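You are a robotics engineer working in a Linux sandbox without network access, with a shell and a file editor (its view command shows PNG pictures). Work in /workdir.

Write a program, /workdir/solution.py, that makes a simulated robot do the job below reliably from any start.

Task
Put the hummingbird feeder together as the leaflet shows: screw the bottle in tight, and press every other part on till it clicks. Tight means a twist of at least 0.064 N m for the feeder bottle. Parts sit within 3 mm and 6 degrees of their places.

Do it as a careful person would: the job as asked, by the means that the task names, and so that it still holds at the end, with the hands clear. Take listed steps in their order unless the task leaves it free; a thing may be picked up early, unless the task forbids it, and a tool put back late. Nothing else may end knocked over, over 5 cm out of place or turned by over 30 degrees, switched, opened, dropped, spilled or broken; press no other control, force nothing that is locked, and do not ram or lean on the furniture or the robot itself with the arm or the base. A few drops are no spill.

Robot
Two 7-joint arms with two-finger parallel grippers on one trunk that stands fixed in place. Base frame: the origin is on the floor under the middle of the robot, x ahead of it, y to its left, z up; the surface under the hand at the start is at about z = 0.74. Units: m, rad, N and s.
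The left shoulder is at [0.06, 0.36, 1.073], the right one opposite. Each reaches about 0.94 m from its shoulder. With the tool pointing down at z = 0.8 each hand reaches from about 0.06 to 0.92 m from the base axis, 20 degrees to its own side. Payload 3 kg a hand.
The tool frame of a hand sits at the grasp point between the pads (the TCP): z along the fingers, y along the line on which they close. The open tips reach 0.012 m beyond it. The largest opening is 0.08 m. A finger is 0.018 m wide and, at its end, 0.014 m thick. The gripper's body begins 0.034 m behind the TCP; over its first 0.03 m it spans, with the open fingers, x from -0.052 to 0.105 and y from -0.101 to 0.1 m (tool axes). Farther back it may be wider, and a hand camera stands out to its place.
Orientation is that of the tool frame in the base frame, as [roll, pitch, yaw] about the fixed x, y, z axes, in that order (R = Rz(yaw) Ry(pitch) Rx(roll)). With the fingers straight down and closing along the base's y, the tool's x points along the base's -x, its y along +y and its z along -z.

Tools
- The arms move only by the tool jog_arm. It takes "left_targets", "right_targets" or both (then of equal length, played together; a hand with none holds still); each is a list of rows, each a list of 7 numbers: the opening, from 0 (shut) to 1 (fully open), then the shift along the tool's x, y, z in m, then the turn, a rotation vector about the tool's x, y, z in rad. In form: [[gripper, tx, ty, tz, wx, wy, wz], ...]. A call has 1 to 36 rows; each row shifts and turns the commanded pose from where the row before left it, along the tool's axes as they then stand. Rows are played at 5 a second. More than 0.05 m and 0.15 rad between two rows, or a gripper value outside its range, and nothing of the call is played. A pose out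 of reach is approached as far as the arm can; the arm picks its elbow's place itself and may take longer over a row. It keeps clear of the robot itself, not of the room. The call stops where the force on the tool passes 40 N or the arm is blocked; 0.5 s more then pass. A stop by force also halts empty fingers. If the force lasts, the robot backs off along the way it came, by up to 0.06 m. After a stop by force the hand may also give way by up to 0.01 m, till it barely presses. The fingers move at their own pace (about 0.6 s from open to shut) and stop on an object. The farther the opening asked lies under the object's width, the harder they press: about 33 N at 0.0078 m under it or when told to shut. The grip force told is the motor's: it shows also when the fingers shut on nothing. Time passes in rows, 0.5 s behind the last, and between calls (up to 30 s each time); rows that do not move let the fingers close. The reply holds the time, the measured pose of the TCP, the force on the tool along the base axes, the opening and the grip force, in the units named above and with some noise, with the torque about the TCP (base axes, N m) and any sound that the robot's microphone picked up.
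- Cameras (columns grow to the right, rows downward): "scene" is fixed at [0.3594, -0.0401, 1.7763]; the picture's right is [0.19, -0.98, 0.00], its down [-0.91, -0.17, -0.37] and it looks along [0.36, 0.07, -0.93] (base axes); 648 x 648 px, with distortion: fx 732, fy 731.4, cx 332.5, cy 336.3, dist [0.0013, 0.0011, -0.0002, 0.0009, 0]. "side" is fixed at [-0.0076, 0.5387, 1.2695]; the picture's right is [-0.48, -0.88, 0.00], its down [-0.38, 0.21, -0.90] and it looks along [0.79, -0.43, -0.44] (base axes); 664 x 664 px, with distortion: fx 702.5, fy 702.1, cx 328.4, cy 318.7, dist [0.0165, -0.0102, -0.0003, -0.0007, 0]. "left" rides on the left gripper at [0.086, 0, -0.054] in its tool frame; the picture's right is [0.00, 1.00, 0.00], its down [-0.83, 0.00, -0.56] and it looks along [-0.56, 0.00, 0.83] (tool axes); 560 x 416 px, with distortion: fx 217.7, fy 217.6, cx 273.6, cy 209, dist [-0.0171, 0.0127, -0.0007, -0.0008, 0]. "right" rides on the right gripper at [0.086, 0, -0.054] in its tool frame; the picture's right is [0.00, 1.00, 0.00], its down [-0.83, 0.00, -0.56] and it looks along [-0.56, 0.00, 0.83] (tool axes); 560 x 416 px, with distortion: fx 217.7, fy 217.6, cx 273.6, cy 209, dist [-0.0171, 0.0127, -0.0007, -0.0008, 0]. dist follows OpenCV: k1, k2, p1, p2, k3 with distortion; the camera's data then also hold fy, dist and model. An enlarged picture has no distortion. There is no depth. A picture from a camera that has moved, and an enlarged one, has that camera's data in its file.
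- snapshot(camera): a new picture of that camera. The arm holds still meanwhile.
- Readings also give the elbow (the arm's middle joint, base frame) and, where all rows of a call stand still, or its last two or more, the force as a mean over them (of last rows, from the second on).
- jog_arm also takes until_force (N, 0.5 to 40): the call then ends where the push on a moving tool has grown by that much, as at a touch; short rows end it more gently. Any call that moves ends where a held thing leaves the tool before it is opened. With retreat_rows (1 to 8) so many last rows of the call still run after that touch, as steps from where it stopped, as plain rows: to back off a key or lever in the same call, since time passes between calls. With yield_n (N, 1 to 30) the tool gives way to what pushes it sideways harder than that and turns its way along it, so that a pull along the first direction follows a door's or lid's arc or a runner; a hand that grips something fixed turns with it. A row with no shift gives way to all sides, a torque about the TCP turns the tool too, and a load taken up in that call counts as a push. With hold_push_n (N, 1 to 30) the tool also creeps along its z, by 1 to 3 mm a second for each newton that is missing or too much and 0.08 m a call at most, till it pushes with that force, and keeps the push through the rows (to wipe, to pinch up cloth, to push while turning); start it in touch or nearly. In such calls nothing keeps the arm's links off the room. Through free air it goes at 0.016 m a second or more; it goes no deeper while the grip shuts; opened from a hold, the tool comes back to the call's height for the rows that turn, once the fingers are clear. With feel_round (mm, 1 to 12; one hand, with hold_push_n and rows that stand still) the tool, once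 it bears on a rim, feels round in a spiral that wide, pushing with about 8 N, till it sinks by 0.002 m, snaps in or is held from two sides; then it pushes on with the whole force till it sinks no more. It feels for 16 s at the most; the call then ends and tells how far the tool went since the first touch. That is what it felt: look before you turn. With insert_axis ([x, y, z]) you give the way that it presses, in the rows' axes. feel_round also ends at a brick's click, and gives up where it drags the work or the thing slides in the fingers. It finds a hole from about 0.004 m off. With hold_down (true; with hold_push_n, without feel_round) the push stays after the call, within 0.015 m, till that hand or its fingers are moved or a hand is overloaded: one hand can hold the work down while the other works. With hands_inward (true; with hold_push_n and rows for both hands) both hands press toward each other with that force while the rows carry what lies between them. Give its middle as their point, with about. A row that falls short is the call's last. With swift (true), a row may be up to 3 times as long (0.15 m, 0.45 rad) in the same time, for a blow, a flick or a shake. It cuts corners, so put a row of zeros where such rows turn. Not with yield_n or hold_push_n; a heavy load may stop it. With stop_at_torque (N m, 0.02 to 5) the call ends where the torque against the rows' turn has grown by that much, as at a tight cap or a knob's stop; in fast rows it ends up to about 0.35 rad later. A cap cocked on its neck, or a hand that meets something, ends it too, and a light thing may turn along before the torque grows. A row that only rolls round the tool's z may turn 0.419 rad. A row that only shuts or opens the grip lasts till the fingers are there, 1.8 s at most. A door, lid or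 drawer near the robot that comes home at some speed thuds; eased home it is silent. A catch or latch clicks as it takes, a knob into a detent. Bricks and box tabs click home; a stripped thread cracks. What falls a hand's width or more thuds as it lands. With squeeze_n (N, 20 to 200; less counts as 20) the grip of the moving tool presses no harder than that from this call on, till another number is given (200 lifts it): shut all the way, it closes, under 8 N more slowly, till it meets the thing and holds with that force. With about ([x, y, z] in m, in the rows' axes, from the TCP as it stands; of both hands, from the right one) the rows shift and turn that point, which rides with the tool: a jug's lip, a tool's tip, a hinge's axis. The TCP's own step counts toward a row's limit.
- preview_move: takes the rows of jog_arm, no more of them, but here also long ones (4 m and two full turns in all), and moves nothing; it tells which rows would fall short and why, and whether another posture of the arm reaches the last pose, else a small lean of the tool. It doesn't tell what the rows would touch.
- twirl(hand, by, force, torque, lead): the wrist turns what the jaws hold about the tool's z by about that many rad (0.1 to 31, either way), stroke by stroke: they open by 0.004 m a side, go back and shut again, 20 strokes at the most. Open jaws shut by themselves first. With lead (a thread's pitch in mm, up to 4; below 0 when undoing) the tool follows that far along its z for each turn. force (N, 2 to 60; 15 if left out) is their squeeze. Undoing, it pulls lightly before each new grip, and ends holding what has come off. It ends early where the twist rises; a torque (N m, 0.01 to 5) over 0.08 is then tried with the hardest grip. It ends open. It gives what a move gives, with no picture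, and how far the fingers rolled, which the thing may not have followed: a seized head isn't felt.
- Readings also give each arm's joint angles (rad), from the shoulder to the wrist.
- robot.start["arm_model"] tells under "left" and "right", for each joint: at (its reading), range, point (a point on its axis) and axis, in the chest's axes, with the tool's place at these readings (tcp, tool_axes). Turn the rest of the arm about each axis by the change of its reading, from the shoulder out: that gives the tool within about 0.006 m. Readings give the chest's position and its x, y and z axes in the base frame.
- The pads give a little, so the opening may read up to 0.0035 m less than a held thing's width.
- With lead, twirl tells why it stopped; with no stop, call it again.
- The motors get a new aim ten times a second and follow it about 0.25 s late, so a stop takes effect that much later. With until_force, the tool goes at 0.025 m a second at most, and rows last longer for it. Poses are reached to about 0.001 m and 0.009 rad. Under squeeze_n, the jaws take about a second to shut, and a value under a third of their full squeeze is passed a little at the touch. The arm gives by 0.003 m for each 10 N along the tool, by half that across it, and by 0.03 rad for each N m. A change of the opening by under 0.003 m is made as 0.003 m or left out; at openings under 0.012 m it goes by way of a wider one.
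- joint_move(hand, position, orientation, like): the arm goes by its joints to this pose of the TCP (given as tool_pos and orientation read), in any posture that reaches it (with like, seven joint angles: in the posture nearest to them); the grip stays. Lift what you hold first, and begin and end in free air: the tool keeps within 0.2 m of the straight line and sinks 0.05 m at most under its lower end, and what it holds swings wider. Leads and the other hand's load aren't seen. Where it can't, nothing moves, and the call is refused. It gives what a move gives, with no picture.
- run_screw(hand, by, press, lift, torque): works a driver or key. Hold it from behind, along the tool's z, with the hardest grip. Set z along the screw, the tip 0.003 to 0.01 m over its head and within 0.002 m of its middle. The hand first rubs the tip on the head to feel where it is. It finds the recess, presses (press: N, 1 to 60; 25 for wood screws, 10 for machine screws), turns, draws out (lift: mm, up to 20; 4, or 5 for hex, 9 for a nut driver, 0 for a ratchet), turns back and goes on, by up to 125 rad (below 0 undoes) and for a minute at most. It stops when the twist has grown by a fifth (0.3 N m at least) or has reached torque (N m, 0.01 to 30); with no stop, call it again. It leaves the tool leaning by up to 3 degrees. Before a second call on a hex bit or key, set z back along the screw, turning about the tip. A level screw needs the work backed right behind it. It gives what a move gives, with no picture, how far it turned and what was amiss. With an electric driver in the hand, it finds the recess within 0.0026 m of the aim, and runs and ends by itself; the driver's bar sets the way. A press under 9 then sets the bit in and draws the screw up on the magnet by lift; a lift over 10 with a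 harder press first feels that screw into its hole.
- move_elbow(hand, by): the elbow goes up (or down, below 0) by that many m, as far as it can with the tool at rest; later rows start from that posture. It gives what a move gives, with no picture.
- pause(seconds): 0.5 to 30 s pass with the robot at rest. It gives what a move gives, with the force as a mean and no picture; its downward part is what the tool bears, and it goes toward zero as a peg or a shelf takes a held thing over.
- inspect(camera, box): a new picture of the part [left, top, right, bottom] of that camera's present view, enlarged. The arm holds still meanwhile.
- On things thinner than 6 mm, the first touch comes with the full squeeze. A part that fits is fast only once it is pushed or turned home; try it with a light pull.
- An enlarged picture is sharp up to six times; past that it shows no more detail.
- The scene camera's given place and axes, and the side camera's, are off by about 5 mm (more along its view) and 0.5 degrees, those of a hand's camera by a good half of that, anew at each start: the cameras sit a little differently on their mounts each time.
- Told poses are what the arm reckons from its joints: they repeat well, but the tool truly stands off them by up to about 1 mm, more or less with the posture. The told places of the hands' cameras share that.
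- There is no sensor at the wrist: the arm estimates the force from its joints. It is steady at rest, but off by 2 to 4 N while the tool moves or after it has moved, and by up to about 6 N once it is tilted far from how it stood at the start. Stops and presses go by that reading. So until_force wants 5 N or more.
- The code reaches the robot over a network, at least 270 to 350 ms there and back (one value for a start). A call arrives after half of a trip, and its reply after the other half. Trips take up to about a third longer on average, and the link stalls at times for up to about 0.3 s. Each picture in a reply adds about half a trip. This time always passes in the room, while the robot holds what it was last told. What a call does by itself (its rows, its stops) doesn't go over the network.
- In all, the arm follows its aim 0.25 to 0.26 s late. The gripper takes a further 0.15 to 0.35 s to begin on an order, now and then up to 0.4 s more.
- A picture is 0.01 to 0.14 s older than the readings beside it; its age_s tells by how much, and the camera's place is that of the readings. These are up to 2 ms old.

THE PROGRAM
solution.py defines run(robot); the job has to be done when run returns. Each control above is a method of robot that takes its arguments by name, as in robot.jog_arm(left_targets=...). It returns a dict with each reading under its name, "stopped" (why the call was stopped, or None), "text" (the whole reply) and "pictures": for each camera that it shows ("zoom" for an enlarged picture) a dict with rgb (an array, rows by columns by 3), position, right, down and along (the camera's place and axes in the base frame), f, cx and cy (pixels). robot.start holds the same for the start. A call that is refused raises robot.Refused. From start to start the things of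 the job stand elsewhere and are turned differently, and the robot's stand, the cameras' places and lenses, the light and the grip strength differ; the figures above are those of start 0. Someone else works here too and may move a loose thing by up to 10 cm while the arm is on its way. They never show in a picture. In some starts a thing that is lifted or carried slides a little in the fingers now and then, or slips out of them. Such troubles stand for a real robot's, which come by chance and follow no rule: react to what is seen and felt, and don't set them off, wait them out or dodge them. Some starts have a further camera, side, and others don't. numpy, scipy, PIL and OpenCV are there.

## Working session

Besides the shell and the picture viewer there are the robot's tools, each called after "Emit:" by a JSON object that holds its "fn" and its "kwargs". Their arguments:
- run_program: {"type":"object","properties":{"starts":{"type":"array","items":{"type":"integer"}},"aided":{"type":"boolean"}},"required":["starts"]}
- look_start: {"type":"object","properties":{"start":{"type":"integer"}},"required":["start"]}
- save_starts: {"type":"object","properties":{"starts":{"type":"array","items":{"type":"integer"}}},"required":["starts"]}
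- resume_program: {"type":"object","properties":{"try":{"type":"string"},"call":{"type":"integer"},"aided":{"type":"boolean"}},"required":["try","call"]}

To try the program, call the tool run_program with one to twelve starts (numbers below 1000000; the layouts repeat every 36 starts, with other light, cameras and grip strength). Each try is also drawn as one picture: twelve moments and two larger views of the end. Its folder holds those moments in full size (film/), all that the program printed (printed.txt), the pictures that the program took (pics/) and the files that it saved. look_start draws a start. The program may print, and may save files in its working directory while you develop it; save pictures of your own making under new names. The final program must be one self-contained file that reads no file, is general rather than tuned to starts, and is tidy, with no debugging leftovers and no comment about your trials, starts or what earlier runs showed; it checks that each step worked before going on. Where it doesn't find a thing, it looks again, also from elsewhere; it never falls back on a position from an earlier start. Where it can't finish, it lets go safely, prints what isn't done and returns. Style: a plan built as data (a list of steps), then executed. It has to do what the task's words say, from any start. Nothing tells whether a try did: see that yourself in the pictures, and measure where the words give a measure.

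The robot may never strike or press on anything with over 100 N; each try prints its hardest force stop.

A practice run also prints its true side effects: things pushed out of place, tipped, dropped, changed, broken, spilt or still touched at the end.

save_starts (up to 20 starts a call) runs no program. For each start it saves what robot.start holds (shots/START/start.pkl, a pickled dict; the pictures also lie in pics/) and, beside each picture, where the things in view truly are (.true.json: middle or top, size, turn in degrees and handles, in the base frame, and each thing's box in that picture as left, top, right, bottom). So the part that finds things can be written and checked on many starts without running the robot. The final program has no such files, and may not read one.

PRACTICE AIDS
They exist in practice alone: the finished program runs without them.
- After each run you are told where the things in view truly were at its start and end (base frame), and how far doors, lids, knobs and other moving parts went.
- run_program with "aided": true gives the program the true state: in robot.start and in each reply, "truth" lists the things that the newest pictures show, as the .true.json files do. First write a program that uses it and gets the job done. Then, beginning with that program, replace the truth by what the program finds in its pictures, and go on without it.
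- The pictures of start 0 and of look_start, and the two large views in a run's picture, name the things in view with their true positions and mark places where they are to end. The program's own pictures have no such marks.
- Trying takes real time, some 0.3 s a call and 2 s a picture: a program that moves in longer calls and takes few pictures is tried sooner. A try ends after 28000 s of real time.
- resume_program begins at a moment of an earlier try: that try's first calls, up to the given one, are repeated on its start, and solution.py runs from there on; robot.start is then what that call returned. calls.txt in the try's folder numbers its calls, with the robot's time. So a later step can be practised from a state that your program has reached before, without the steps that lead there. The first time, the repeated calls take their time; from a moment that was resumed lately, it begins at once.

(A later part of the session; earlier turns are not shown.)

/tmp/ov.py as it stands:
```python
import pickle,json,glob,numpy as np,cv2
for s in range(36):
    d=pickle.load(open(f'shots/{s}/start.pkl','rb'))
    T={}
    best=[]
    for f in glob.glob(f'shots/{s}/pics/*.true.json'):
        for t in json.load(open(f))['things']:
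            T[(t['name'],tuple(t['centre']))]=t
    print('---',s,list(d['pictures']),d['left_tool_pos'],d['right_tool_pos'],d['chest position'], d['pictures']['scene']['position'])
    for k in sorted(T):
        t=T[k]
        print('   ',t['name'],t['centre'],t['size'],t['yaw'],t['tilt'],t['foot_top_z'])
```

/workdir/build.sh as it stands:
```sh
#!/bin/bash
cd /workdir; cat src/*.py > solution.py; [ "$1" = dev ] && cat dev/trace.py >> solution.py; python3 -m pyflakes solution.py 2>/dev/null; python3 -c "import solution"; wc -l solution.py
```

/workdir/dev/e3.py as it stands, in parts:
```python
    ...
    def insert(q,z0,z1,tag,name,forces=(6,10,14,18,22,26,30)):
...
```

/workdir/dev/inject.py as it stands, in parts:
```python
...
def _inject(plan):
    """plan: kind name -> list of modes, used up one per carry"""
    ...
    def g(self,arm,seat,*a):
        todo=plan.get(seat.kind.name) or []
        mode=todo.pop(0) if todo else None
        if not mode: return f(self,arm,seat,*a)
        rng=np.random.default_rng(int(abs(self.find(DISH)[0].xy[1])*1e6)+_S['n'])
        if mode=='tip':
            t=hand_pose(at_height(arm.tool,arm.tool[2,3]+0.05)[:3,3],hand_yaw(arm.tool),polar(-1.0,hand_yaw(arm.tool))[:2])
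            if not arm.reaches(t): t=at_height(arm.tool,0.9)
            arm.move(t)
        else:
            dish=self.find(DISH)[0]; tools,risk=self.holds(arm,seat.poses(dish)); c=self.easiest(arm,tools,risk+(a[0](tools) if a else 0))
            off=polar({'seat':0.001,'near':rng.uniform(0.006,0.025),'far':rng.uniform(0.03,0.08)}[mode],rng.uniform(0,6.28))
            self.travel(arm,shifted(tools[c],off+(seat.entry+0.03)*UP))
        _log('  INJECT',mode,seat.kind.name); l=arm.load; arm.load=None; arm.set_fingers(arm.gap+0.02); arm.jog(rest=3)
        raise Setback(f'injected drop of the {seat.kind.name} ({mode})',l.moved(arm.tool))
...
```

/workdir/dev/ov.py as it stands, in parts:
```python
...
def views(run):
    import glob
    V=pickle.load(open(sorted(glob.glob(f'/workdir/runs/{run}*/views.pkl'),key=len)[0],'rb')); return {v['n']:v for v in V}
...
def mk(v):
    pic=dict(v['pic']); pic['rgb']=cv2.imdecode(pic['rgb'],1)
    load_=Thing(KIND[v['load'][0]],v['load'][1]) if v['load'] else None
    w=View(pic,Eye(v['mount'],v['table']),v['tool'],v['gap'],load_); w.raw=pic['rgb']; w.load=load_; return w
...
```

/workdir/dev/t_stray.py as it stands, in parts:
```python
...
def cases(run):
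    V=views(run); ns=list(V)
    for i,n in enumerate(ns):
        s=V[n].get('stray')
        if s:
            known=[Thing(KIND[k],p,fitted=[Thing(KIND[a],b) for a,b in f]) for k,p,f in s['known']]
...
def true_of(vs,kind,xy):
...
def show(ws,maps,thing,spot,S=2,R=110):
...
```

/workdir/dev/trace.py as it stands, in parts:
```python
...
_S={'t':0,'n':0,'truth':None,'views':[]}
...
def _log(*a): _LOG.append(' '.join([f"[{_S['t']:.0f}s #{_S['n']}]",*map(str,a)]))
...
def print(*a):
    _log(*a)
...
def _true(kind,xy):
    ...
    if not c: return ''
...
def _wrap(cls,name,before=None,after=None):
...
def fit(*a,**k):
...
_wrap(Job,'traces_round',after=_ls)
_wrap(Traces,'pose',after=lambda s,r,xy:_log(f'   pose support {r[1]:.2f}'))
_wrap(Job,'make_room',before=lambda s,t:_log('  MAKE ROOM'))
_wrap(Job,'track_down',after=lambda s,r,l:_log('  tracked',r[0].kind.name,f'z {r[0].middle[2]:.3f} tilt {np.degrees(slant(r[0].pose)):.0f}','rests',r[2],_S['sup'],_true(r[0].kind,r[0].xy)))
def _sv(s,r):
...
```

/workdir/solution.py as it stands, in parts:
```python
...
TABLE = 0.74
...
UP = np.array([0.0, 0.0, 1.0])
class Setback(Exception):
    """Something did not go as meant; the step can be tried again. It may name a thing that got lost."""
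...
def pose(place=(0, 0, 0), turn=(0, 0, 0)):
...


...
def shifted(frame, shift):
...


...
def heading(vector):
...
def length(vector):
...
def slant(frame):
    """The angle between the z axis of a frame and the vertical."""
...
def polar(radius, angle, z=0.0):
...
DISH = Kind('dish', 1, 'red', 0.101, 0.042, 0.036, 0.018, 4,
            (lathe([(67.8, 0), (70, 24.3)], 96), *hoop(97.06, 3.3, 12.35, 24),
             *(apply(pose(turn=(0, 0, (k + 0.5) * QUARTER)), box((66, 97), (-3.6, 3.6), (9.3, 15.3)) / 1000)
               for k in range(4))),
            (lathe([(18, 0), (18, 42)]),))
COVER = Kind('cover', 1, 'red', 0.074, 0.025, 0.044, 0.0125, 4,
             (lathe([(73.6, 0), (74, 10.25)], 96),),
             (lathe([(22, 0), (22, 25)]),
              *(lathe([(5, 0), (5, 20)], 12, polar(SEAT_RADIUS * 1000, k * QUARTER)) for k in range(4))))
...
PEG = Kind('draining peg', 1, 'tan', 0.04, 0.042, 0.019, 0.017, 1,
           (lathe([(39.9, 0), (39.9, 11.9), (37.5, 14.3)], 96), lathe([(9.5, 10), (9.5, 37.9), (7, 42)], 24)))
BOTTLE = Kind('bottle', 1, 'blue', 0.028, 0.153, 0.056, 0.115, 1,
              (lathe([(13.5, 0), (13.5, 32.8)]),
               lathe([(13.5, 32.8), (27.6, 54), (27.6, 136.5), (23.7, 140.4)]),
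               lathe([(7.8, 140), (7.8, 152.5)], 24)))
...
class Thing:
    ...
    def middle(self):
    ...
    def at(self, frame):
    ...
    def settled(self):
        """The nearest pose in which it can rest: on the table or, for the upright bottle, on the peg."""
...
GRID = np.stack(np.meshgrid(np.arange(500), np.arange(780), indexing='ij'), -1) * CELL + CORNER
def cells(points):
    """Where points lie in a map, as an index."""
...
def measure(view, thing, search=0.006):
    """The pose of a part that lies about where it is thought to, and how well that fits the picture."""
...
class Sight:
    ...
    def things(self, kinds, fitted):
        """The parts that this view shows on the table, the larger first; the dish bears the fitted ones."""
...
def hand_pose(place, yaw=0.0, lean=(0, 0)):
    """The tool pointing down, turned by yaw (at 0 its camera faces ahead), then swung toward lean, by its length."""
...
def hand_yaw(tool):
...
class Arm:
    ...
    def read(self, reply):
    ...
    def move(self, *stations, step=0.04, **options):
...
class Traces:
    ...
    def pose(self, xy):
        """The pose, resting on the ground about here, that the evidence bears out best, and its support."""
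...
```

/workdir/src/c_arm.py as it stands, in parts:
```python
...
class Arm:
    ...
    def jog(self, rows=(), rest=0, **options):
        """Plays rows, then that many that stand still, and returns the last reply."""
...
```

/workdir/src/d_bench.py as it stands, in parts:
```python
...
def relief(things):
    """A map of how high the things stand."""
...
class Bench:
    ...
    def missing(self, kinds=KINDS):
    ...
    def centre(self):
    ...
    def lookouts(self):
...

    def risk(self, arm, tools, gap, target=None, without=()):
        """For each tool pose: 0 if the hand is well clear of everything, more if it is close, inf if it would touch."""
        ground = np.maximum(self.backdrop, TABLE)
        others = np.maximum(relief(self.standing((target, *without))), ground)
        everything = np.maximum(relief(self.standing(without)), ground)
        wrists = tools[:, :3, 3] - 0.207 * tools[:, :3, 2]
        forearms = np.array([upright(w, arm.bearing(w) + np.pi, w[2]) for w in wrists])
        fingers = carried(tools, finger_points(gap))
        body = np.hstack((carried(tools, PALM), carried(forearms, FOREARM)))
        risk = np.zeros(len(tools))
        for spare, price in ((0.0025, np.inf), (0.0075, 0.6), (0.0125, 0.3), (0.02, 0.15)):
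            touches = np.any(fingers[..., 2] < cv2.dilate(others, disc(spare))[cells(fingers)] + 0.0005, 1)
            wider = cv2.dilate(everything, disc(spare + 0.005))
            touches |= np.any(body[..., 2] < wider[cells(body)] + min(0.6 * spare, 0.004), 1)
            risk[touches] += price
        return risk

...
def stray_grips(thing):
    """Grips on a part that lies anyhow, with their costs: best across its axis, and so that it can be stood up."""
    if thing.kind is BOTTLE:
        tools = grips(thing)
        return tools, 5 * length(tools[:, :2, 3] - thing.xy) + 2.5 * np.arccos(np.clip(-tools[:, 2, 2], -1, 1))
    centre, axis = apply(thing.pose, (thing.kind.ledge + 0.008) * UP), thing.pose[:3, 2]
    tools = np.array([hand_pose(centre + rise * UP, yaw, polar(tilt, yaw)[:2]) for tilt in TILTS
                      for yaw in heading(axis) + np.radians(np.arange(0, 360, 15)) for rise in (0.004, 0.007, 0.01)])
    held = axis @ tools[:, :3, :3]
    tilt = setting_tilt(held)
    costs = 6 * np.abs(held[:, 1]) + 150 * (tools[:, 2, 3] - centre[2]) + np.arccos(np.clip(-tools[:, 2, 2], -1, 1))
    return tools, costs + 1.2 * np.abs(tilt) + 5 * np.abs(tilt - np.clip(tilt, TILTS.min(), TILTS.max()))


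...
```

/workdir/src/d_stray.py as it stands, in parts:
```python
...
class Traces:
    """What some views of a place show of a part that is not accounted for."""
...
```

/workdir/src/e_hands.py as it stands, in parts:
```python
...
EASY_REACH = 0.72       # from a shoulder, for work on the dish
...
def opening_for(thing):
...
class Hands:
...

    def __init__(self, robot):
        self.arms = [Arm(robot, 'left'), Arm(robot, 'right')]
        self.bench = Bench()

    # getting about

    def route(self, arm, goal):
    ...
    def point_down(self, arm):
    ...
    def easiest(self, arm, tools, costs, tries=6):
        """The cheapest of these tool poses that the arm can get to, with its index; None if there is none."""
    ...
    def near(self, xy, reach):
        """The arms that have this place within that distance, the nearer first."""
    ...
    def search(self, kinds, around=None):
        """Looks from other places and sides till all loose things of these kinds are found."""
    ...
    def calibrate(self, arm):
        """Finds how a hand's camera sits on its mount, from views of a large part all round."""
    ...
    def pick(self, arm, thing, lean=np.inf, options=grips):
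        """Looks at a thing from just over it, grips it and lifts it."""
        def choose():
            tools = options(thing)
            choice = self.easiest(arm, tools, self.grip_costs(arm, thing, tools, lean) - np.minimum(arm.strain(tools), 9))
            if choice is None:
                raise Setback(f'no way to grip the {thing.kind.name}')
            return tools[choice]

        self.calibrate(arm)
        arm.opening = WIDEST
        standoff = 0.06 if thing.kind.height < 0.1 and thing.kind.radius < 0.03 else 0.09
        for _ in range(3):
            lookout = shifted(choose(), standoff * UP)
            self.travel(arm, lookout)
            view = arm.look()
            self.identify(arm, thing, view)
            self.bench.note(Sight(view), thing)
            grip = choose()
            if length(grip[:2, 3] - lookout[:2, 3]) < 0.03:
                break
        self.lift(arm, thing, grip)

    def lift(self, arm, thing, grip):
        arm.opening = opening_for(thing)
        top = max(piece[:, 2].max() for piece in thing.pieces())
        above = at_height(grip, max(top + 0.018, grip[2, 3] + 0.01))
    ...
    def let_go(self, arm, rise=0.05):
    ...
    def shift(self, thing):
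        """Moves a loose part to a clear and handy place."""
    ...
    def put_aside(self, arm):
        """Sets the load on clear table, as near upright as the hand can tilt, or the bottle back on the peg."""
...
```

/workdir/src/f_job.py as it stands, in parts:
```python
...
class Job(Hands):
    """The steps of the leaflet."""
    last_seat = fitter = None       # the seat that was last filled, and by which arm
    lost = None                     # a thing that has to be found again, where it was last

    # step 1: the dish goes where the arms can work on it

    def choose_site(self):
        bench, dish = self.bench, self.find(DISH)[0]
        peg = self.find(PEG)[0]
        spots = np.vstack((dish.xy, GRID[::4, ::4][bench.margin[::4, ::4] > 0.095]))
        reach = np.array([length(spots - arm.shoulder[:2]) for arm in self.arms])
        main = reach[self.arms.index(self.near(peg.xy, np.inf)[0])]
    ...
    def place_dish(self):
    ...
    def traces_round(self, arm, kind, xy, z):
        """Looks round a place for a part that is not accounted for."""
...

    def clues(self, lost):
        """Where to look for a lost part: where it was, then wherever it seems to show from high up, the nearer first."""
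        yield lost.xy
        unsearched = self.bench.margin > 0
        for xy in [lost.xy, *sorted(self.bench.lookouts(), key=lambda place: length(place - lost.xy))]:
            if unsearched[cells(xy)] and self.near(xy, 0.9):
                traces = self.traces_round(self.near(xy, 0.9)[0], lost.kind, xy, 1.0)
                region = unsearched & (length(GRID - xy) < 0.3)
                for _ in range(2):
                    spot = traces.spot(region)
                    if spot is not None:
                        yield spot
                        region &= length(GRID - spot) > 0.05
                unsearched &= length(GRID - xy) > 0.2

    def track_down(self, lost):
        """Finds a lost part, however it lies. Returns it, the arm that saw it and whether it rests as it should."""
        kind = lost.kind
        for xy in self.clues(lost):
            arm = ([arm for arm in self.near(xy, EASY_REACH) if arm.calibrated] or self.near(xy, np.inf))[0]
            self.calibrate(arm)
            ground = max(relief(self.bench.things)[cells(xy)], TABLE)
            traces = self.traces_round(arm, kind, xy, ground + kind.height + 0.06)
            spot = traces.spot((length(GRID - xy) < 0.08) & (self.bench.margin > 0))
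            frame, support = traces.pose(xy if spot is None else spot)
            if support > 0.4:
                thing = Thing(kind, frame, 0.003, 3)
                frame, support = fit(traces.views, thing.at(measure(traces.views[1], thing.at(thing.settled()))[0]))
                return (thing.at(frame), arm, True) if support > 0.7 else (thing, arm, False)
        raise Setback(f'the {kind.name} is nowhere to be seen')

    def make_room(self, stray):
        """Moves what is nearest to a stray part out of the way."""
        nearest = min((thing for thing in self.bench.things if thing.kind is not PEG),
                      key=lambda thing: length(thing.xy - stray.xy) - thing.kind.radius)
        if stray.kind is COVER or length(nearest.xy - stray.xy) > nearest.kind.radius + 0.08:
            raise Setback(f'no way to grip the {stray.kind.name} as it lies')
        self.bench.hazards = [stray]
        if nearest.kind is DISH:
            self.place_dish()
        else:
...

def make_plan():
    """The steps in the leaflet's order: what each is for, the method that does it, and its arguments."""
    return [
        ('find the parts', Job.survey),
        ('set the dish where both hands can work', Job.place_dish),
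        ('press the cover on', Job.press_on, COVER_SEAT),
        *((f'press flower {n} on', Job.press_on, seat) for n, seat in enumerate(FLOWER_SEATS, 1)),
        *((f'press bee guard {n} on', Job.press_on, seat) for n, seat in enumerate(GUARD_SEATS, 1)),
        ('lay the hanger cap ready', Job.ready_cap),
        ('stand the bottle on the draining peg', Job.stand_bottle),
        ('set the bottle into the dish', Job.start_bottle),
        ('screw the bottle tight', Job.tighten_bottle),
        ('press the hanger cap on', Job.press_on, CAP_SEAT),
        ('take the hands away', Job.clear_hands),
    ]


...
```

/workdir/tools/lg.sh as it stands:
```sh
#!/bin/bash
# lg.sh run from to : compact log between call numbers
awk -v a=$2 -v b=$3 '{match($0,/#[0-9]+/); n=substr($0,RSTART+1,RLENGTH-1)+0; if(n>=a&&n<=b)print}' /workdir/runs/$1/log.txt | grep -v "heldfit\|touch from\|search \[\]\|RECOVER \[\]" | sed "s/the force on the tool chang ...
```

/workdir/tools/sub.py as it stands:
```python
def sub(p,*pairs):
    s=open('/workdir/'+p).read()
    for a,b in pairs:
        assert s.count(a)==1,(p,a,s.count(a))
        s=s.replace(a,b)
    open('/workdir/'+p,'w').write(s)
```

```bash
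cd /workdir; python3 - <<'E'
import sys; sys.path.insert(0,'tools')
from sub import sub
sub('src/d_bench.py',
("""    def risk(self, arm, tools, gap, target=None, without=()):
""","""    def risk(self, arm, tools, gap, target=None, without=(), least=0.0025):
"""),
("for spare, price in ((0.0025, np.inf), (0.0075, 0.6),","for spare, price in ((least, np.inf), (0.0025, 2), (0.0075, 0.6),"),
("""    tools = np.array([hand_pose(centre + rise * UP, yaw, polar(tilt, yaw)[:2]) for tilt in TILTS
                      for yaw in heading(axis) + np.radians(np.arange(0, 360, 15)) for rise in (0.004, 0.007, 0.01)])
""","""    tools = np.array([hand_pose(centre + polar(aside, yaw, rise), yaw, polar(tilt, yaw)[:2])
                      for tilt in TILTS for yaw in heading(axis) + np.radians(np.arange(0, 360, 15))
                      for rise in (0.004, 0.007, 0.01, 0.0135) for aside in (0, 0.005, -0.005)])
"""),
("150 * (tools[:, 2, 3] - centre[2]) +","200 * length(tools[:, :3, 3] - centre) +"))
sub('src/e_hands.py',
("""        self.lift(arm, thing, grip)

    def lift(self, arm, thing, grip):
        arm.opening = opening_for(thing)
""","""        self.lift(arm, thing, grip, opening_for(thing))

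    def lift(self, arm, thing, grip, opening):
        arm.opening = opening
"""))
s=open('src/f_job.py').read()
a=s.index('    def clues(self'); b=s.index('def make_plan')
new='''    def clues(self, lost):
        """Where to look for a lost part: where it was and then, if it is needed, wherever it seems to show."""
        yield lost.xy
        unsearched = self.bench.margin > 0
        for xy in [lost.xy, *sorted(self.bench.lookouts(), key=lambda place: length(place - lost.xy))]:
            if unsearched[cells(xy)] and self.near(xy, 0.9) and self.bench.missing([lost.kind]):
                traces = self.traces_round(self.near(xy, 0.9)[0], lost.kind, xy, 1.0)
                region = unsearched & (length(GRID - xy) < 0.3)
                for _ in range(3):
                    spot = traces.spot(region)
                    if spot is not None:
                        yield spot
                        region &= length(GRID - spot) > 0.05
                unsearched &= length(GRID - xy) > 0.2

    def track_down(self, lost):
        """Finds a lost part. Returns it and the arm that saw it, unless it rests as it should or is not needed."""
        kind = lost.kind
        for xy in self.clues(lost):
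            arm = ([arm for arm in self.near(xy, EASY_REACH) if arm.calibrated] or self.near(xy, np.inf))[0]
            self.calibrate(arm)
            self.bench.things = [t for t in self.bench.things if t.kind is not kind or length(t.xy - xy) > kind.radius]
            ground = max(relief(self.bench.things)[cells(xy)], TABLE)
            traces = self.traces_round(arm, kind, xy, ground + kind.height + 0.06)
            spot = traces.spot((length(GRID - xy) < 0.08) & (self.bench.margin > 0))
            frame, support = traces.pose(xy if spot is None else spot, lost.pose[:3, 2])
            thing = Thing(kind, frame, 0.003, 3)
            resting, fits = fit(traces.views, thing.at(measure(traces.views[1], thing.at(thing.settled()))[0]))
            if fits > 0.7 and resting[:3, 2] @ frame[:3, 2] > 0.9:
                return self.bench.things.append(thing.at(resting))
            if support > 0.4:
                return thing, arm
        if self.bench.missing([kind]):
            raise Setback(f'the {kind.name} is nowhere to be seen')

    def make_room(self, stray):
        """Moves what is nearest to a stray part out of the way."""
        nearest = min((thing for thing in self.bench.things if thing.kind is not PEG),
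                      key=lambda thing: length(thing.xy - stray.xy) - thing.kind.radius)
        if length(nearest.xy - stray.xy) > nearest.kind.radius + 0.08:
            raise Setback(f'the {stray.kind.name} lies out of reach')
        self.bench.hazards = [stray]
        if nearest.kind is DISH:
            self.place_dish()
        else:
            self.shift(nearest)
        self.bench.hazards = []

    def set_right(self, stray, arm):
        """Sets a stray part on clear table, more nearly upright than it lay, and returns it."""
        on_dish = stray.middle[2] > TABLE + 0.02 and stray.kind is not BOTTLE
        opening = stray.kind.waist + (0.006 if on_dish and stray.kind is not COVER else 0.014)
        tools, costs = stray_grips(stray)
        choice = self.easiest(arm, tools, costs + self.bench.risk(arm, tools, opening, least=0.0025 * (not on_dish)))
        if choice is None and on_dish:
            raise Setback(f'no way to grip the {stray.kind.name} as it lies')
        if choice is None:
            self.make_room(stray)
            return stray
        self.lift(arm, stray, tools[choice], opening)
        self.put_aside(arm)
        return self.bench.things.pop()

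    def recover(self, setback):
        """Gets the hands empty and out of touch, and fetches back what has got lost."""
        if setback.lost:
            self.lost = [thing for thing in self.lost if thing.kind is not setback.lost.kind] + [setback.lost]
        for arm in self.arms:
            if arm.load:
                arm.move(shifted(arm.tool, 0.035 * UP), step=0.01)
            elif arm.tool[2, 3] < 0.98:
                self.let_go(arm)
            self.point_down(arm)
            if arm.load:
                self.put_aside(arm)
                if self.bench.things[-1].kind.radius < 0.02:
                    self.lost.insert(0, self.bench.things.pop())
        for _ in range(10):
            if self.lost and self.lost[-1].kind in (DISH, PEG):
                self.search([self.lost[-1].kind], self.lost.pop().xy)
            elif self.lost:
                astray = self.track_down(self.lost[-1])
                self.lost[-1:] = [self.set_right(*astray)] if astray else []


'''
open('src/f_job.py','w').write(s[:a]+new+s[b:])
sub('src/f_job.py',
("""    last_seat = fitter = None       # the seat that was last filled, and by which arm
    lost = None                     # a thing that has to be found again, where it was last
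""","""
    def __init__(self, robot):
        super().__init__(robot)
        self.last_seat = self.fitter = None     # the seat that was last filled, and by which arm
        self.lost = []                          # things that have to be found again, as they were last
"""))
sub('dev/trace.py',
("""_wrap(Job,'track_down',after=lambda s,r,l:_log('  tracked',r[0].kind.name,f'z {r[0].middle[2]:.3f} tilt {np.degrees(slant(r[0].pose)):.0f}','rests',r[2],_S['sup'],_true(r[0].kind,r[0].xy)))""",
"""_wrap(Job,'track_down',after=lambda s,r,l:_log('  tracked',l.kind.name,f'z {r[0].middle[2]:.3f} tilt {np.degrees(slant(r[0].pose)):.0f}' if r else 'RESTS',_S['sup'],_true(l.kind,(r[0] if r else s.bench.things[-1]).xy)))"""),
("lambda s,r,xy:_log(f'   pose support","lambda s,r,*a:_log(f'   pose support"))
sub('dev/inject.py',("polar(-1.0,hand_yaw(arm.tool))[:2])","polar(-0.8,hand_yaw(arm.tool))[:2])"),("arm.tool[2,3]+0.05)","arm.tool[2,3]+0.01)"))
E
cat > dev/e13.py <<'E'
_inject({'flower':['near','tip',0,'seat','far'],'bee guard':['near','far','seat',0,'far','tip']})
_mp=make_plan
def make_plan():
    p=_mp(); return p[:5]+p[7:9]+p[-1:]
E
./build.sh dev; cat dev/inject.py dev/e13.py >> solution.py
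```

```text
1977 solution.py
```

Emit:
{"fn": "run_program", "kwargs": {"starts": [2,23,5,9], "aided": true}}

```text
start 2: the program ran to its end; ended at 2086 s after 881 calls; force stops 0; side effects: none; picture: runs/028_start2/film.png
truly, at the start (base frame, m): nectar dish middle [0.722, 0.081, 0.761], turned -90.0 degrees; feeder cover middle [0.698, 0.307, 0.752], turned 31.0 degrees; feeder flower middle [0.566, 0.051, 0.749], turned -110.0 degrees; bee guard middle [0.682, -0.233, 0.748], turned 5.0 degrees; feeder flower middle [0.823, 0.467, 0.749], turned 176.0 degrees; bee guard middle [0.67, -0.156, 0.748], turned -153.0 degrees; feeder flower middle [0.556, 0.347, 0.749], turned 125.0 degrees; bee guard middle [0.628, -0.291, 0.748], turned -130.0 degrees; feeder flower middle [0.635, 0.566, 0.749], turned -93.0 degrees; bee guard middle [0.822, -0.314, 0.748], turned -73.0 degrees; feeder bottle middle [0.648, -0.08, 0.768], turned 36.0 degrees; hanger cap middle [0.582, -0.238, 0.76], turned -177.0 degrees; draining peg middle [0.772, -0.129, 0.761], turned -90.0 degrees
truly, at the end (base frame, m): nectar dish middle [0.628, 0.0, 0.761], turned -90.0 degrees; feeder cover middle [0.628, 0.0, 0.77], turned -1.0 degrees; feeder flower middle [0.629, 0.05, 0.776], turned 143.0 degrees; bee guard middle [0.629, 0.05, 0.787], turned 120.0 degrees; feeder flower middle [0.678, -0.001, 0.776], turned -142.0 degrees; bee guard middle [0.705, -0.231, 0.748], turned -153.0 degrees; feeder flower middle [0.744, 0.238, 0.749], turned 172.0 degrees; bee guard middle [0.678, -0.001, 0.787], turned 116.0 degrees; feeder flower middle [0.635, 0.566, 0.749], turned -93.0 degrees; bee guard middle [0.628, -0.002, 0.768], turned -29.0 degrees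; feeder bottle middle [0.635, -0.416, 0.767], turned -120.0 degrees; hanger cap middle [0.582, -0.238, 0.76], turned -177.0 degrees
setback (press flower 1 on): injected drop of the flower (near)
setback (press flower 1 on): injected drop of the flower (tip)
setback (press flower 2 on): injected drop of the flower (seat)
setback (press flower 2 on): injected drop of the flower (far)
setback (press bee guard 1 on): injected drop of the bee guard (near)
setback (press bee guard 1 on): the bottle is not as it was
setback (press bee guard 1 on): the bee guard slipped out of the fingers
setback (press bee guard 1 on): injected drop of the bee guard (far)
setback (press bee guard 1 on): the bee guard slipped out of the fingers
setback (press bee guard 1 on): the bee guard slipped out of the fingers
setback (press bee guard 1 on): the bee guard did not come down on the table
setback (press bee guard 2 on): injected drop of the bee guard (far)
setback (press bee guard 2 on): no way to grip the bee guard as it lies
setback (press bee guard 2 on): no way to grip the bee guard as it lies
setback (press bee guard 2 on): no way to grip the bee guard as it lies
setback (press bee guard 2 on): injected drop of the bee guard (tip)
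the feeder is together

start 23: the program ran to its end; ended at 3002 s after 1347 calls; force stops 0; side effects: none; picture: runs/028_start23/film.png
truly, at the start (base frame, m): nectar dish middle [0.62, 0.078, 0.761], turned -173.0 degrees; feeder cover middle [0.855, 0.336, 0.752], turned 85.0 degrees; feeder flower middle [0.64, -0.074, 0.749], turned 140.0 degrees; bee guard middle [0.736, -0.247, 0.748], turned 9.0 degrees; feeder flower middle [0.836, 0.016, 0.749], turned 168.0 degrees; bee guard middle [0.705, -0.073, 0.748], turned 71.0 degrees; feeder flower middle [0.808, 0.456, 0.749], turned -110.0 degrees; bee guard middle [0.779, -0.112, 0.748], turned -110.0 degrees; feeder flower middle [0.542, 0.29, 0.749], turned -13.0 degrees; bee guard middle [0.662, -0.146, 0.748], turned -81.0 degrees; feeder bottle middle [0.567, -0.288, 0.768], turned -97.0 degrees; hanger cap middle [0.808, -0.293, 0.76], turned -105.0 degrees; draining peg middle [0.772, -0.179, 0.761], turned -90.0 degrees
truly, at the end (base frame, m): nectar dish middle [0.612, 0.079, 0.761], turned -176.0 degrees; feeder cover middle [0.612, 0.079, 0.77], turned 4.0 degrees; feeder flower middle [0.662, 0.082, 0.776], turned 78.0 degrees; bee guard middle [0.662, 0.082, 0.787], turned 5.0 degrees; feeder flower middle [0.836, 0.016, 0.749], turned 168.0 degrees; bee guard middle [0.722, 0.251, 0.748], turned -134.0 degrees; feeder flower middle [0.808, 0.456, 0.749], turned -110.0 degrees; bee guard middle [0.609, 0.129, 0.787], turned 3.0 degrees; feeder flower middle [0.609, 0.129, 0.776], turned 150.0 degrees; bee guard middle [0.613, 0.079, 0.766], turned -14.0 degrees; feeder bottle middle [0.567, -0.288, 0.768], turned -97.0 degrees; hanger cap middle [0.808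, -0.293, 0.76], turned -105.0 degrees; draining peg middle [0.772, -0.179, 0.761], turned -90.0 degrees
setback (press flower 1 on): injected drop of the flower (near)
setback (press flower 1 on): injected drop of the flower (tip)
setback (press flower 2 on): injected drop of the flower (seat)
setback (press flower 2 on): injected drop of the flower (far)
setback (press bee guard 1 on): injected drop of the bee guard (near)
setback (press bee guard 1 on): the fingers did not close on the bee guard
setback (press bee guard 1 on): injected drop of the bee guard (far)
setback (press bee guard 1 on): injected drop of the bee guard (seat)
setback (press bee guard 2 on): injected drop of the bee guard (far)
setback (press bee guard 2 on): the bee guard is not as it was
setback (press bee guard 2 on): the bee guard is nowhere to be seen
setback (press bee guard 2 on): the bee guard is nowhere to be seen
setback (press bee guard 2 on): the bee guard is nowhere to be seen
setback (press bee guard 2 on): injected drop of the bee guard (tip)
the feeder is together

start 5: the program ran to its end; ended at 14119 s after 4737 calls; force stops 1, the hardest at 40 N; side effects: none; picture: runs/028_start5/film.png
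truly, at the start (base frame, m): nectar dish middle [0.605, -0.441, 0.761], turned 154.0 degrees; feeder cover middle [0.839, -0.317, 0.752], turned -146.0 degrees; feeder flower middle [0.662, -0.16, 0.749], turned 45.0 degrees; bee guard middle [0.617, -0.216, 0.748], turned 89.0 degrees; feeder flower middle [0.518, -0.294, 0.749], turned -136.0 degrees; bee guard middle [0.273, -0.586, 0.748], turned -129.0 degrees; feeder flower middle [0.81, -0.08, 0.749], turned 50.0 degrees; bee guard middle [0.337, -0.714, 0.748], turned -70.0 degrees; feeder flower middle [0.747, -0.188, 0.749], turned 85.0 degrees; bee guard middle [0.443, -0.329, 0.748], turned -152.0 degrees; feeder bottle middle [0.277, -0.661, 0.768], turned -106.0 degrees; hanger cap middle [0.527, -0.709, 0.76], turned 149.0 degrees; draining peg middle [0.49, -0.601, 0.761], turned -135.0 degrees
truly, at the end (base frame, m): nectar dish middle [0.607, -0.443, 0.761], turned 153.0 degrees; feeder cover middle [0.607, -0.443, 0.77], turned 153.0 degrees; feeder flower middle [0.63, -0.399, 0.776], turned 117.0 degrees; bee guard middle [0.666, -0.392, 0.748], turned 34.0 degrees; feeder flower middle [0.652, -0.466, 0.776], turned -100.0 degrees; bee guard middle [0.815, -0.494, 0.748], turned -2.0 degrees; feeder flower middle [0.81, -0.08, 0.749], turned 50.0 degrees; bee guard middle [0.63, -0.399, 0.787], turned -84.0 degrees; feeder flower middle [0.537, -0.275, 0.749], turned 43.0 degrees; bee guard middle [0.652, -0.466, 0.787], turned -148.0 degrees; feeder bottle middle [0.375, -0.569, 0.767], turned 150.0 degrees; hanger cap middle [0.527, -0.709, 0.76], turned 149.0 degrees; draining peg middle [0.49, -0.601, 0.761], turned -135.0 degrees
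setback (press flower 1 on): injected drop of the flower (near)
setback (press flower 1 on): the right hand cannot look from enough sides
setback (press flower 1 on): the right hand cannot look from enough sides
setback (press flower 1 on): the right hand cannot look from enough sides
setback (press flower 1 on): injected drop of the flower (tip)
setback (press flower 1 on): the right hand cannot look from enough sides
setback (press flower 1 on): the right hand cannot look from enough sides
setback (press flower 1 on): the right hand cannot look from enough sides
setback (press flower 2 on): injected drop of the flower (seat)
setback (press flower 2 on): the right hand cannot look from enough sides
setback (press flower 2 on): the right hand cannot look from enough sides
setback (press flower 2 on): the right hand cannot look from enough sides
setback (press flower 2 on): injected drop of the flower (far)
setback (press flower 2 on): the right hand cannot look from enough sides
setback (press flower 2 on): the fingers did not close on the flower
setback (press flower 2 on): the right hand cannot look from enough sides
setback (press bee guard 1 on): injected drop of the bee guard (near)
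setback (press bee guard 1 on): the right hand cannot look from enough sides
setback (press bee guard 1 on): the right arm stopped in row 25 (right hand): the force on the tool passed its
setback (press bee guard 1 on): injected drop of the bee guard (far)
setback (press bee guard 1 on): injected drop of the bee guard (seat)
setback (press bee guard 1 on): the bee guard is not as it was
setback (press bee guard 2 on): injected drop of the bee guard (far)
setback (press bee guard 2 on): no way to grip the bee guard
setback (press bee guard 2 on): injected drop of the bee guard (tip)
the feeder is together

start 9: the program ran to its end; ended at 854 s after 344 calls; force stops 0; side effects: none; picture: runs/028_start9/film.png
truly, at the start (base frame, m): nectar dish middle [0.558, -0.418, 0.761], turned -139.0 degrees; feeder cover middle [0.774, -0.32, 0.752], turned -63.0 degrees; feeder flower middle [0.588, -0.208, 0.749], turned -89.0 degrees; bee guard middle [0.346, -0.473, 0.748], turned -18.0 degrees; feeder flower middle [0.695, -0.215, 0.749], turned -77.0 degrees; bee guard middle [0.662, -0.537, 0.748], turned 128.0 degrees; feeder flower middle [0.868, -0.09, 0.749], turned 79.0 degrees; bee guard middle [0.362, -0.42, 0.748], turned -92.0 degrees; feeder flower middle [0.725, -0.115, 0.749], turned -67.0 degrees; bee guard middle [0.322, -0.59, 0.748], turned -169.0 degrees; feeder bottle middle [0.442, -0.588, 0.768], turned 110.0 degrees; hanger cap middle [0.359, -0.68, 0.76], turned 62.0 degrees; draining peg middle [0.53, -0.656, 0.761], turned -153.0 degrees
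truly, at the end (base frame, m): nectar dish middle [0.56, -0.418, 0.761], turned -139.0 degrees; feeder cover middle [0.56, -0.418, 0.77], turned 41.0 degrees; feeder flower middle [0.64, -0.233, 0.749], turned -145.0 degrees; bee guard middle [0.346, -0.473, 0.748], turned -18.0 degrees; feeder flower middle [0.739, -0.333, 0.749], turned 99.0 degrees; bee guard middle [0.662, -0.537, 0.748], turned 128.0 degrees; feeder flower middle [0.868, -0.09, 0.749], turned 79.0 degrees; bee guard middle [0.362, -0.42, 0.748], turned -92.0 degrees; feeder flower middle [0.685, -0.087, 0.749], turned -43.0 degrees; bee guard middle [0.322, -0.59, 0.748], turned -169.0 degrees; feeder bottle middle [0.442, -0.588, 0.768], turned 110.0 degrees; hanger cap middle [0.359, -0.68, 0.76], turned 62.0 degrees; draining peg middle [0.53, -0.656, 0.761], turned -153.0 degrees; leaflet middle [0.784, -0.675, 0.873], turned -135.0 degrees
setback (press flower 1 on): injected drop of the flower (near)
setback (press flower 1 on): injected drop of the flower (tip)
setback (press flower 1 on): the flower slipped out of the fingers
setback (press flower 1 on): injected drop of the flower (seat)
setback (press flower 1 on): injected drop of the flower (far)
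setback (press flower 1 on): the flower is not as it was
not done: press flower 1 on; press flower 2 on; press bee guard 1 on; press bee guard 2 on; take the hands awa
```

```bash
cd /workdir; cat > tools/st.sh <<'E'
#!/bin/bash
# st.sh run from to : stray-related log lines
/workdir/tools/lg.sh $1 $2 $3 ${4:-130} | grep -E "INJECT|tracked|pose support|MAKE|setback|done| holds| put |stray|jog.*(passed|blocked)" | sed 's/bee guard/guard/g;s/setback ([^)]*)/SB/' | awk '/pose support/{printf "[q %s] ",$4; next} /stray\?/{printf "<%s %s %s %s> ",$(NF-3),$(NF-2),$(NF-1),$NF; next} {print}'
E
chmod +x tools/st.sh; tools/st.sh 028_start5 100 420 | cut -c1-600; echo; tools/st.sh 028_start9 200 344 | cut -c1-300
```

```text
<[ 0.7669 -0.3219] 0.82> [q 0.21] <[ 0.7669 -0.3219] 1.00> <[ 0.8076 -0.1907] 0.82> [q -0.49] <[ 0.807 -0.1899] 0.82> [q -0.41] <[ 0.807 -0.1899] 0.82> [q -0.36] <[ 0.8 -0.09] 1.00> <0.8453 -0.026 ] 0.82> [q -0.32] <[ 0.8455 -0.0257] 0.82> [q -0.52] <[ 0.8454 -0.0258] 0.82> [q -0.34] <[ 0.64 -0.57] 1.00> <[ 0.5055 -0.5908] 0.83> [q -0.10] <[ 0.5542 -0.3733] 0.82> [q -0.71] <[ 0.5337 -0.3122] 0.82> [q -0.55] <[ 0.48 -0.41] 1.00> <[ 0.512 -0.2845] 0.82> [q -0.48] <[ 0.5692 -0.2316] 0.82> [q -0.36] <[ 0.4412 -0.3298] 0.84> [q -0.51] <[ 0.48 -0.73] 1.00> #378] SB: the right hand cannot look from e
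<[ 0.7669 -0.3219] 0.82> [q -0.62] <[ 0.7669 -0.3219] 1.00> 

#200] INJECT seat flower
#202] SB: injected drop of the flower (seat)
<[ 0.5997 -0.3851] 0.86> [q 0.54] #219] tracked flower z 0.779 tilt 2 0.26 err=[-0.2 1.1] z=[0.768, 0.787] tilt=0
#224] holds 0.0296 at [-0.0683 0.1309 13.6975] lean 0 spin 0.49
#229] put flower [ 0.7398 -0.3304]
<[ 0.7398 -0.3304] 0.82> [q 0.88] #245] tracked flower RESTS 0.96 err=[0.7 1.3] z=[0.74, 0.758] tilt=0
#253] holds 0.0307 at [-0.5744 -0.0147 13.9978] lean 0 spin 0.26
#255] INJECT far flower
#257] SB: injected drop of the flower (far)
<[ 0.5797 -0.4421] 0.85> [q 0.52] #272] tracked flower z 0.786 tilt 2 0.31 err=[-0.8 2.8] z=[0.761, 0.804] tilt=90
#277] holds 0.0315 at [ 0.4991 0.326 14.0015] lean 0 spin 1.14
#282] put flower [ 0.64 -0.2305]
<[ 0.64 -0.2305] 0.82> [q 0.64] #294] tracked flower z 0.756 tilt 89 0.33 err=[0.7 0.7] z=[0.734, 0.776] tilt=90
#299] holds 0.0307 at [-8.0507 -0.01 8.2686] lean 21 spin 0.99
#304] put flower [ 0.64 -0.234]
<[ 0.64 -0.234] 0.82> [q 0.88] #318] tracked flower RESTS 0.97 err=[0. 0.9] z=[0.74, 0.758] tilt=0
#323] SB: the flower is not as it was
<[ 0.7107 -0.1351] 0.82> [q -0.02] #343] tracked flower RESTS 0.17 err=[-37.5 4.5] z=[0.74, 0.758] tilt=0
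#344] done: let go of everything
#344] not done: press flower 1 on; press flower 2 on; press guard 1 on; press guard 2 on; take the hands away
```

```bash
cd /workdir; tools/st.sh 028_start2 330 720 | cut -c1-250; tools/lg.sh 028_start5 60 100 150 | tail -12
```

```text
<flower [0.7439 0.2368] 0.82> [q 0.89] #342] tracked flower RESTS 0.98 err=[ 0.1 -0.4] z=[0.74, 0.758] tilt=0
#350] holds 0.0307 at [ 0.6554 -0.0147 13.3028] lean 0 spin -1.45
#360] done: press flower 2 on
#369] holds 0.017 at [-0.1724 0.0296 14.5987] lean 0 spin -1.25
#371] INJECT near guard
#373] SB: injected drop of the guard (near)
<guard [0.6777 0.0905] 0.84> [q 0.43] #389] tracked guard z 0.753 tilt 17 0.0 err=[1.3 0.2] z=[0.737, 0.759] tilt=118
#389] MAKE ROOM
#396] SB: the bottle is not as it was
<[ 0.648 -0.0819] 0.95> [q 0.68] #409] tracked bottle RESTS 0.92 err=[-0.5 -0.3] z=[0.737, 0.799] tilt=90
<guard [0.6777 0.0905] 0.84> [q 0.41] #428] tracked guard z 0.753 tilt 18 0.0 err=[ 1.8 -0.2] z=[0.737, 0.759] tilt=118
#428] MAKE ROOM
#444] holds 0.0548 at [-63.5794 0.1717 3.6 ] lean 0 spin -0.63
#449] put bottle [ 0.64 -0.41]
#463] holds 0.043 at [ 0.1563 -0.0754 42.1004] lean 0 spin 0.72
#468] put dish [0.63 0. ]
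<guard [0.6728 0.1378] 0.82> [q 0.94] #480] tracked guard z 0.749 tilt 116 0.76 err=[ 0.2 -1.3] z=[0.737, 0.759] tilt=118
#485] holds 0.017 at [-8.2459 0.0075 3.5112] lean 7 spin 1.77
#487] SB: the guard slipped out of the fingers
<guard [0.653 0.1647] 0.82> [q 0.61] #503] tracked guard z 0.749 tilt 97 0.69 err=[-0.6 -0.8] z=[0.736, 0.761] tilt=90
#508] holds 0.017 at [-6.6139 -0.0287 8.8565] lean 21 spin 1.19
#513] put guard [0.62 0.216]
<guard [0.62 0.216] 0.82> [q 0.67] #529] tracked guard RESTS 0.99 err=[0.1 0.2] z=[0.74, 0.756] tilt=0
#540] holds 0.017 at [-0.2804 0.0296 14.1016] lean 0 spin -1.11
#542] INJECT far guard
#544] SB: injected drop of the guard (far)
<[ 0.652 -0.0076] 0.86> [q 0.97] #559] tracked guard z 0.776 tilt 88 0.0 err=[0.2 0.2] z=[0.764, 0.787] tilt=90
#564] holds 0.017 at [ 2.6871 -0.0475 11.6722] lean 42 spin 0.79
#569] put guard [ 0.6748 -0.21 ]
<0.6748 -0.21 ] 0.82> [q 0.60] #586] tracked guard RESTS 0.95 err=[-0.4 -0.6] z=[0.74, 0.756] tilt=0
#597] holds 0.0165 at [ 0.0709 -0.0131 14.3 ] lean 0 spin -1.96
#599] SB: the guard slipped out of the fingers
<[ 0.6455 -0.1971] 0.82> [q 1.06] #615] tracked guard z 0.749 tilt 90 0.71 err=[-0.6 -1.2] z=[0.74, 0.757] tilt=90
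#620] holds 0.0173 at [ 1.2922 -0.0141 12.0307] lean 49 spin 1.88
#626] put guard [ 0.7029 -0.2951]
<[ 0.7029 -0.2951] 0.82> [q 0.60] #640] tracked guard RESTS 0.95 err=[-0.2 -0. ] z=[0.74, 0.756] tilt=0
#648] SB: the guard slipped out of the fingers
<[ 0.6778 -0.2104] 0.82> [q 0.85] #664] tracked guard z 0.749 tilt 91 0.67 err=[-0.5 -1.3] z=[0.736, 0.761] tilt=90
#670] holds 0.017 at [-2.0564 -0.0137 8.599 ] lean 21 spin -2.10
#675] SB: the guard did not come down on the table
#683] put guard [ 0.707 -0.234]
<[ 0.6778 -0.2104] 0.82> [q 0.71] #700] tracked guard RESTS 0.95 err=[-0.1 -0.3] z=[0.74, 0.756] tilt=0
<[ 0.707 -0.234] 0.82> [q 0.58] #717] tracked guard RESTS 0.97 err=[-0.1 -0.2] z=[0.74, 0.756] tilt=0
#62] holds 0.0307 at [-0.3501 0.061 13.8987] lean 0 spin -1.10
#64] INJECT near flower
#66] setback (press flower 1 on): injected drop of the flower (near)
#81] stray? flower [ 0.6555 -0.4541] 0.85
#81] pose support 0.78
#81] tracked flower z 0.759 tilt 165 0.27 err=[0.1 1. ] z=[0.745, 0.775] tilt=164
#86] holds 0.0292 at [ 3.0278 -0.0149 3.541 ] lean 14 spin -0.46
#89] jog right {uf: 6} [0.7601, -0.3098, 0.7563] f [-0.7, 0.0, 1.5] tz 0.25 gap 0.0292 
#89] touched at [ 0.1 0.2 -0.9]
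#91] put flower [ 0.7669 -0.3219]
```

```bash
cd /workdir; grep "stray?" runs/028_start5/log.txt | sed -n 2,4p; python3 - <<'E'
import sys; sys.path.insert(0,'/workdir/dev')
from t_stray import *
V=views('028_start5'); ns=[n for n in V if V[n].get('stray')][1:3]; rows=[]
for n,s,vs,kind,known in cases('028_start5'):
    if n in ns:
        ws=[mk(v) for v in vs]; tr=Traces(ws,kind,known); t=true_of(vs,kind,s['xy']); print(n,t['centre'],t['tilt'],tr.spot((length(GRID-s['xy'])<s['reach'])&s['margin']))
        rows+=[cv2.resize(x,(1280,320)) for x in show(ws,tr.maps,None,np.array(t['centre']),2,100 if s['reach']<.1 else 70)]
cv2.imwrite('/tmp/ov.png',np.vstack(rows))
E
```

```text
[227s #109]   stray? flower [ 0.7669 -0.3219] 0.82
[287s #126]   stray? flower [ 0.7669 -0.3219] 1.00
[319s #143]   stray? flower [ 0.8076 -0.1907] 0.82
109 [0.769, -0.317, 0.755] 90 [ 0.8 -0.3]
126 [0.769, -0.317, 0.755] 90 [ 0.8 -0.2]
```

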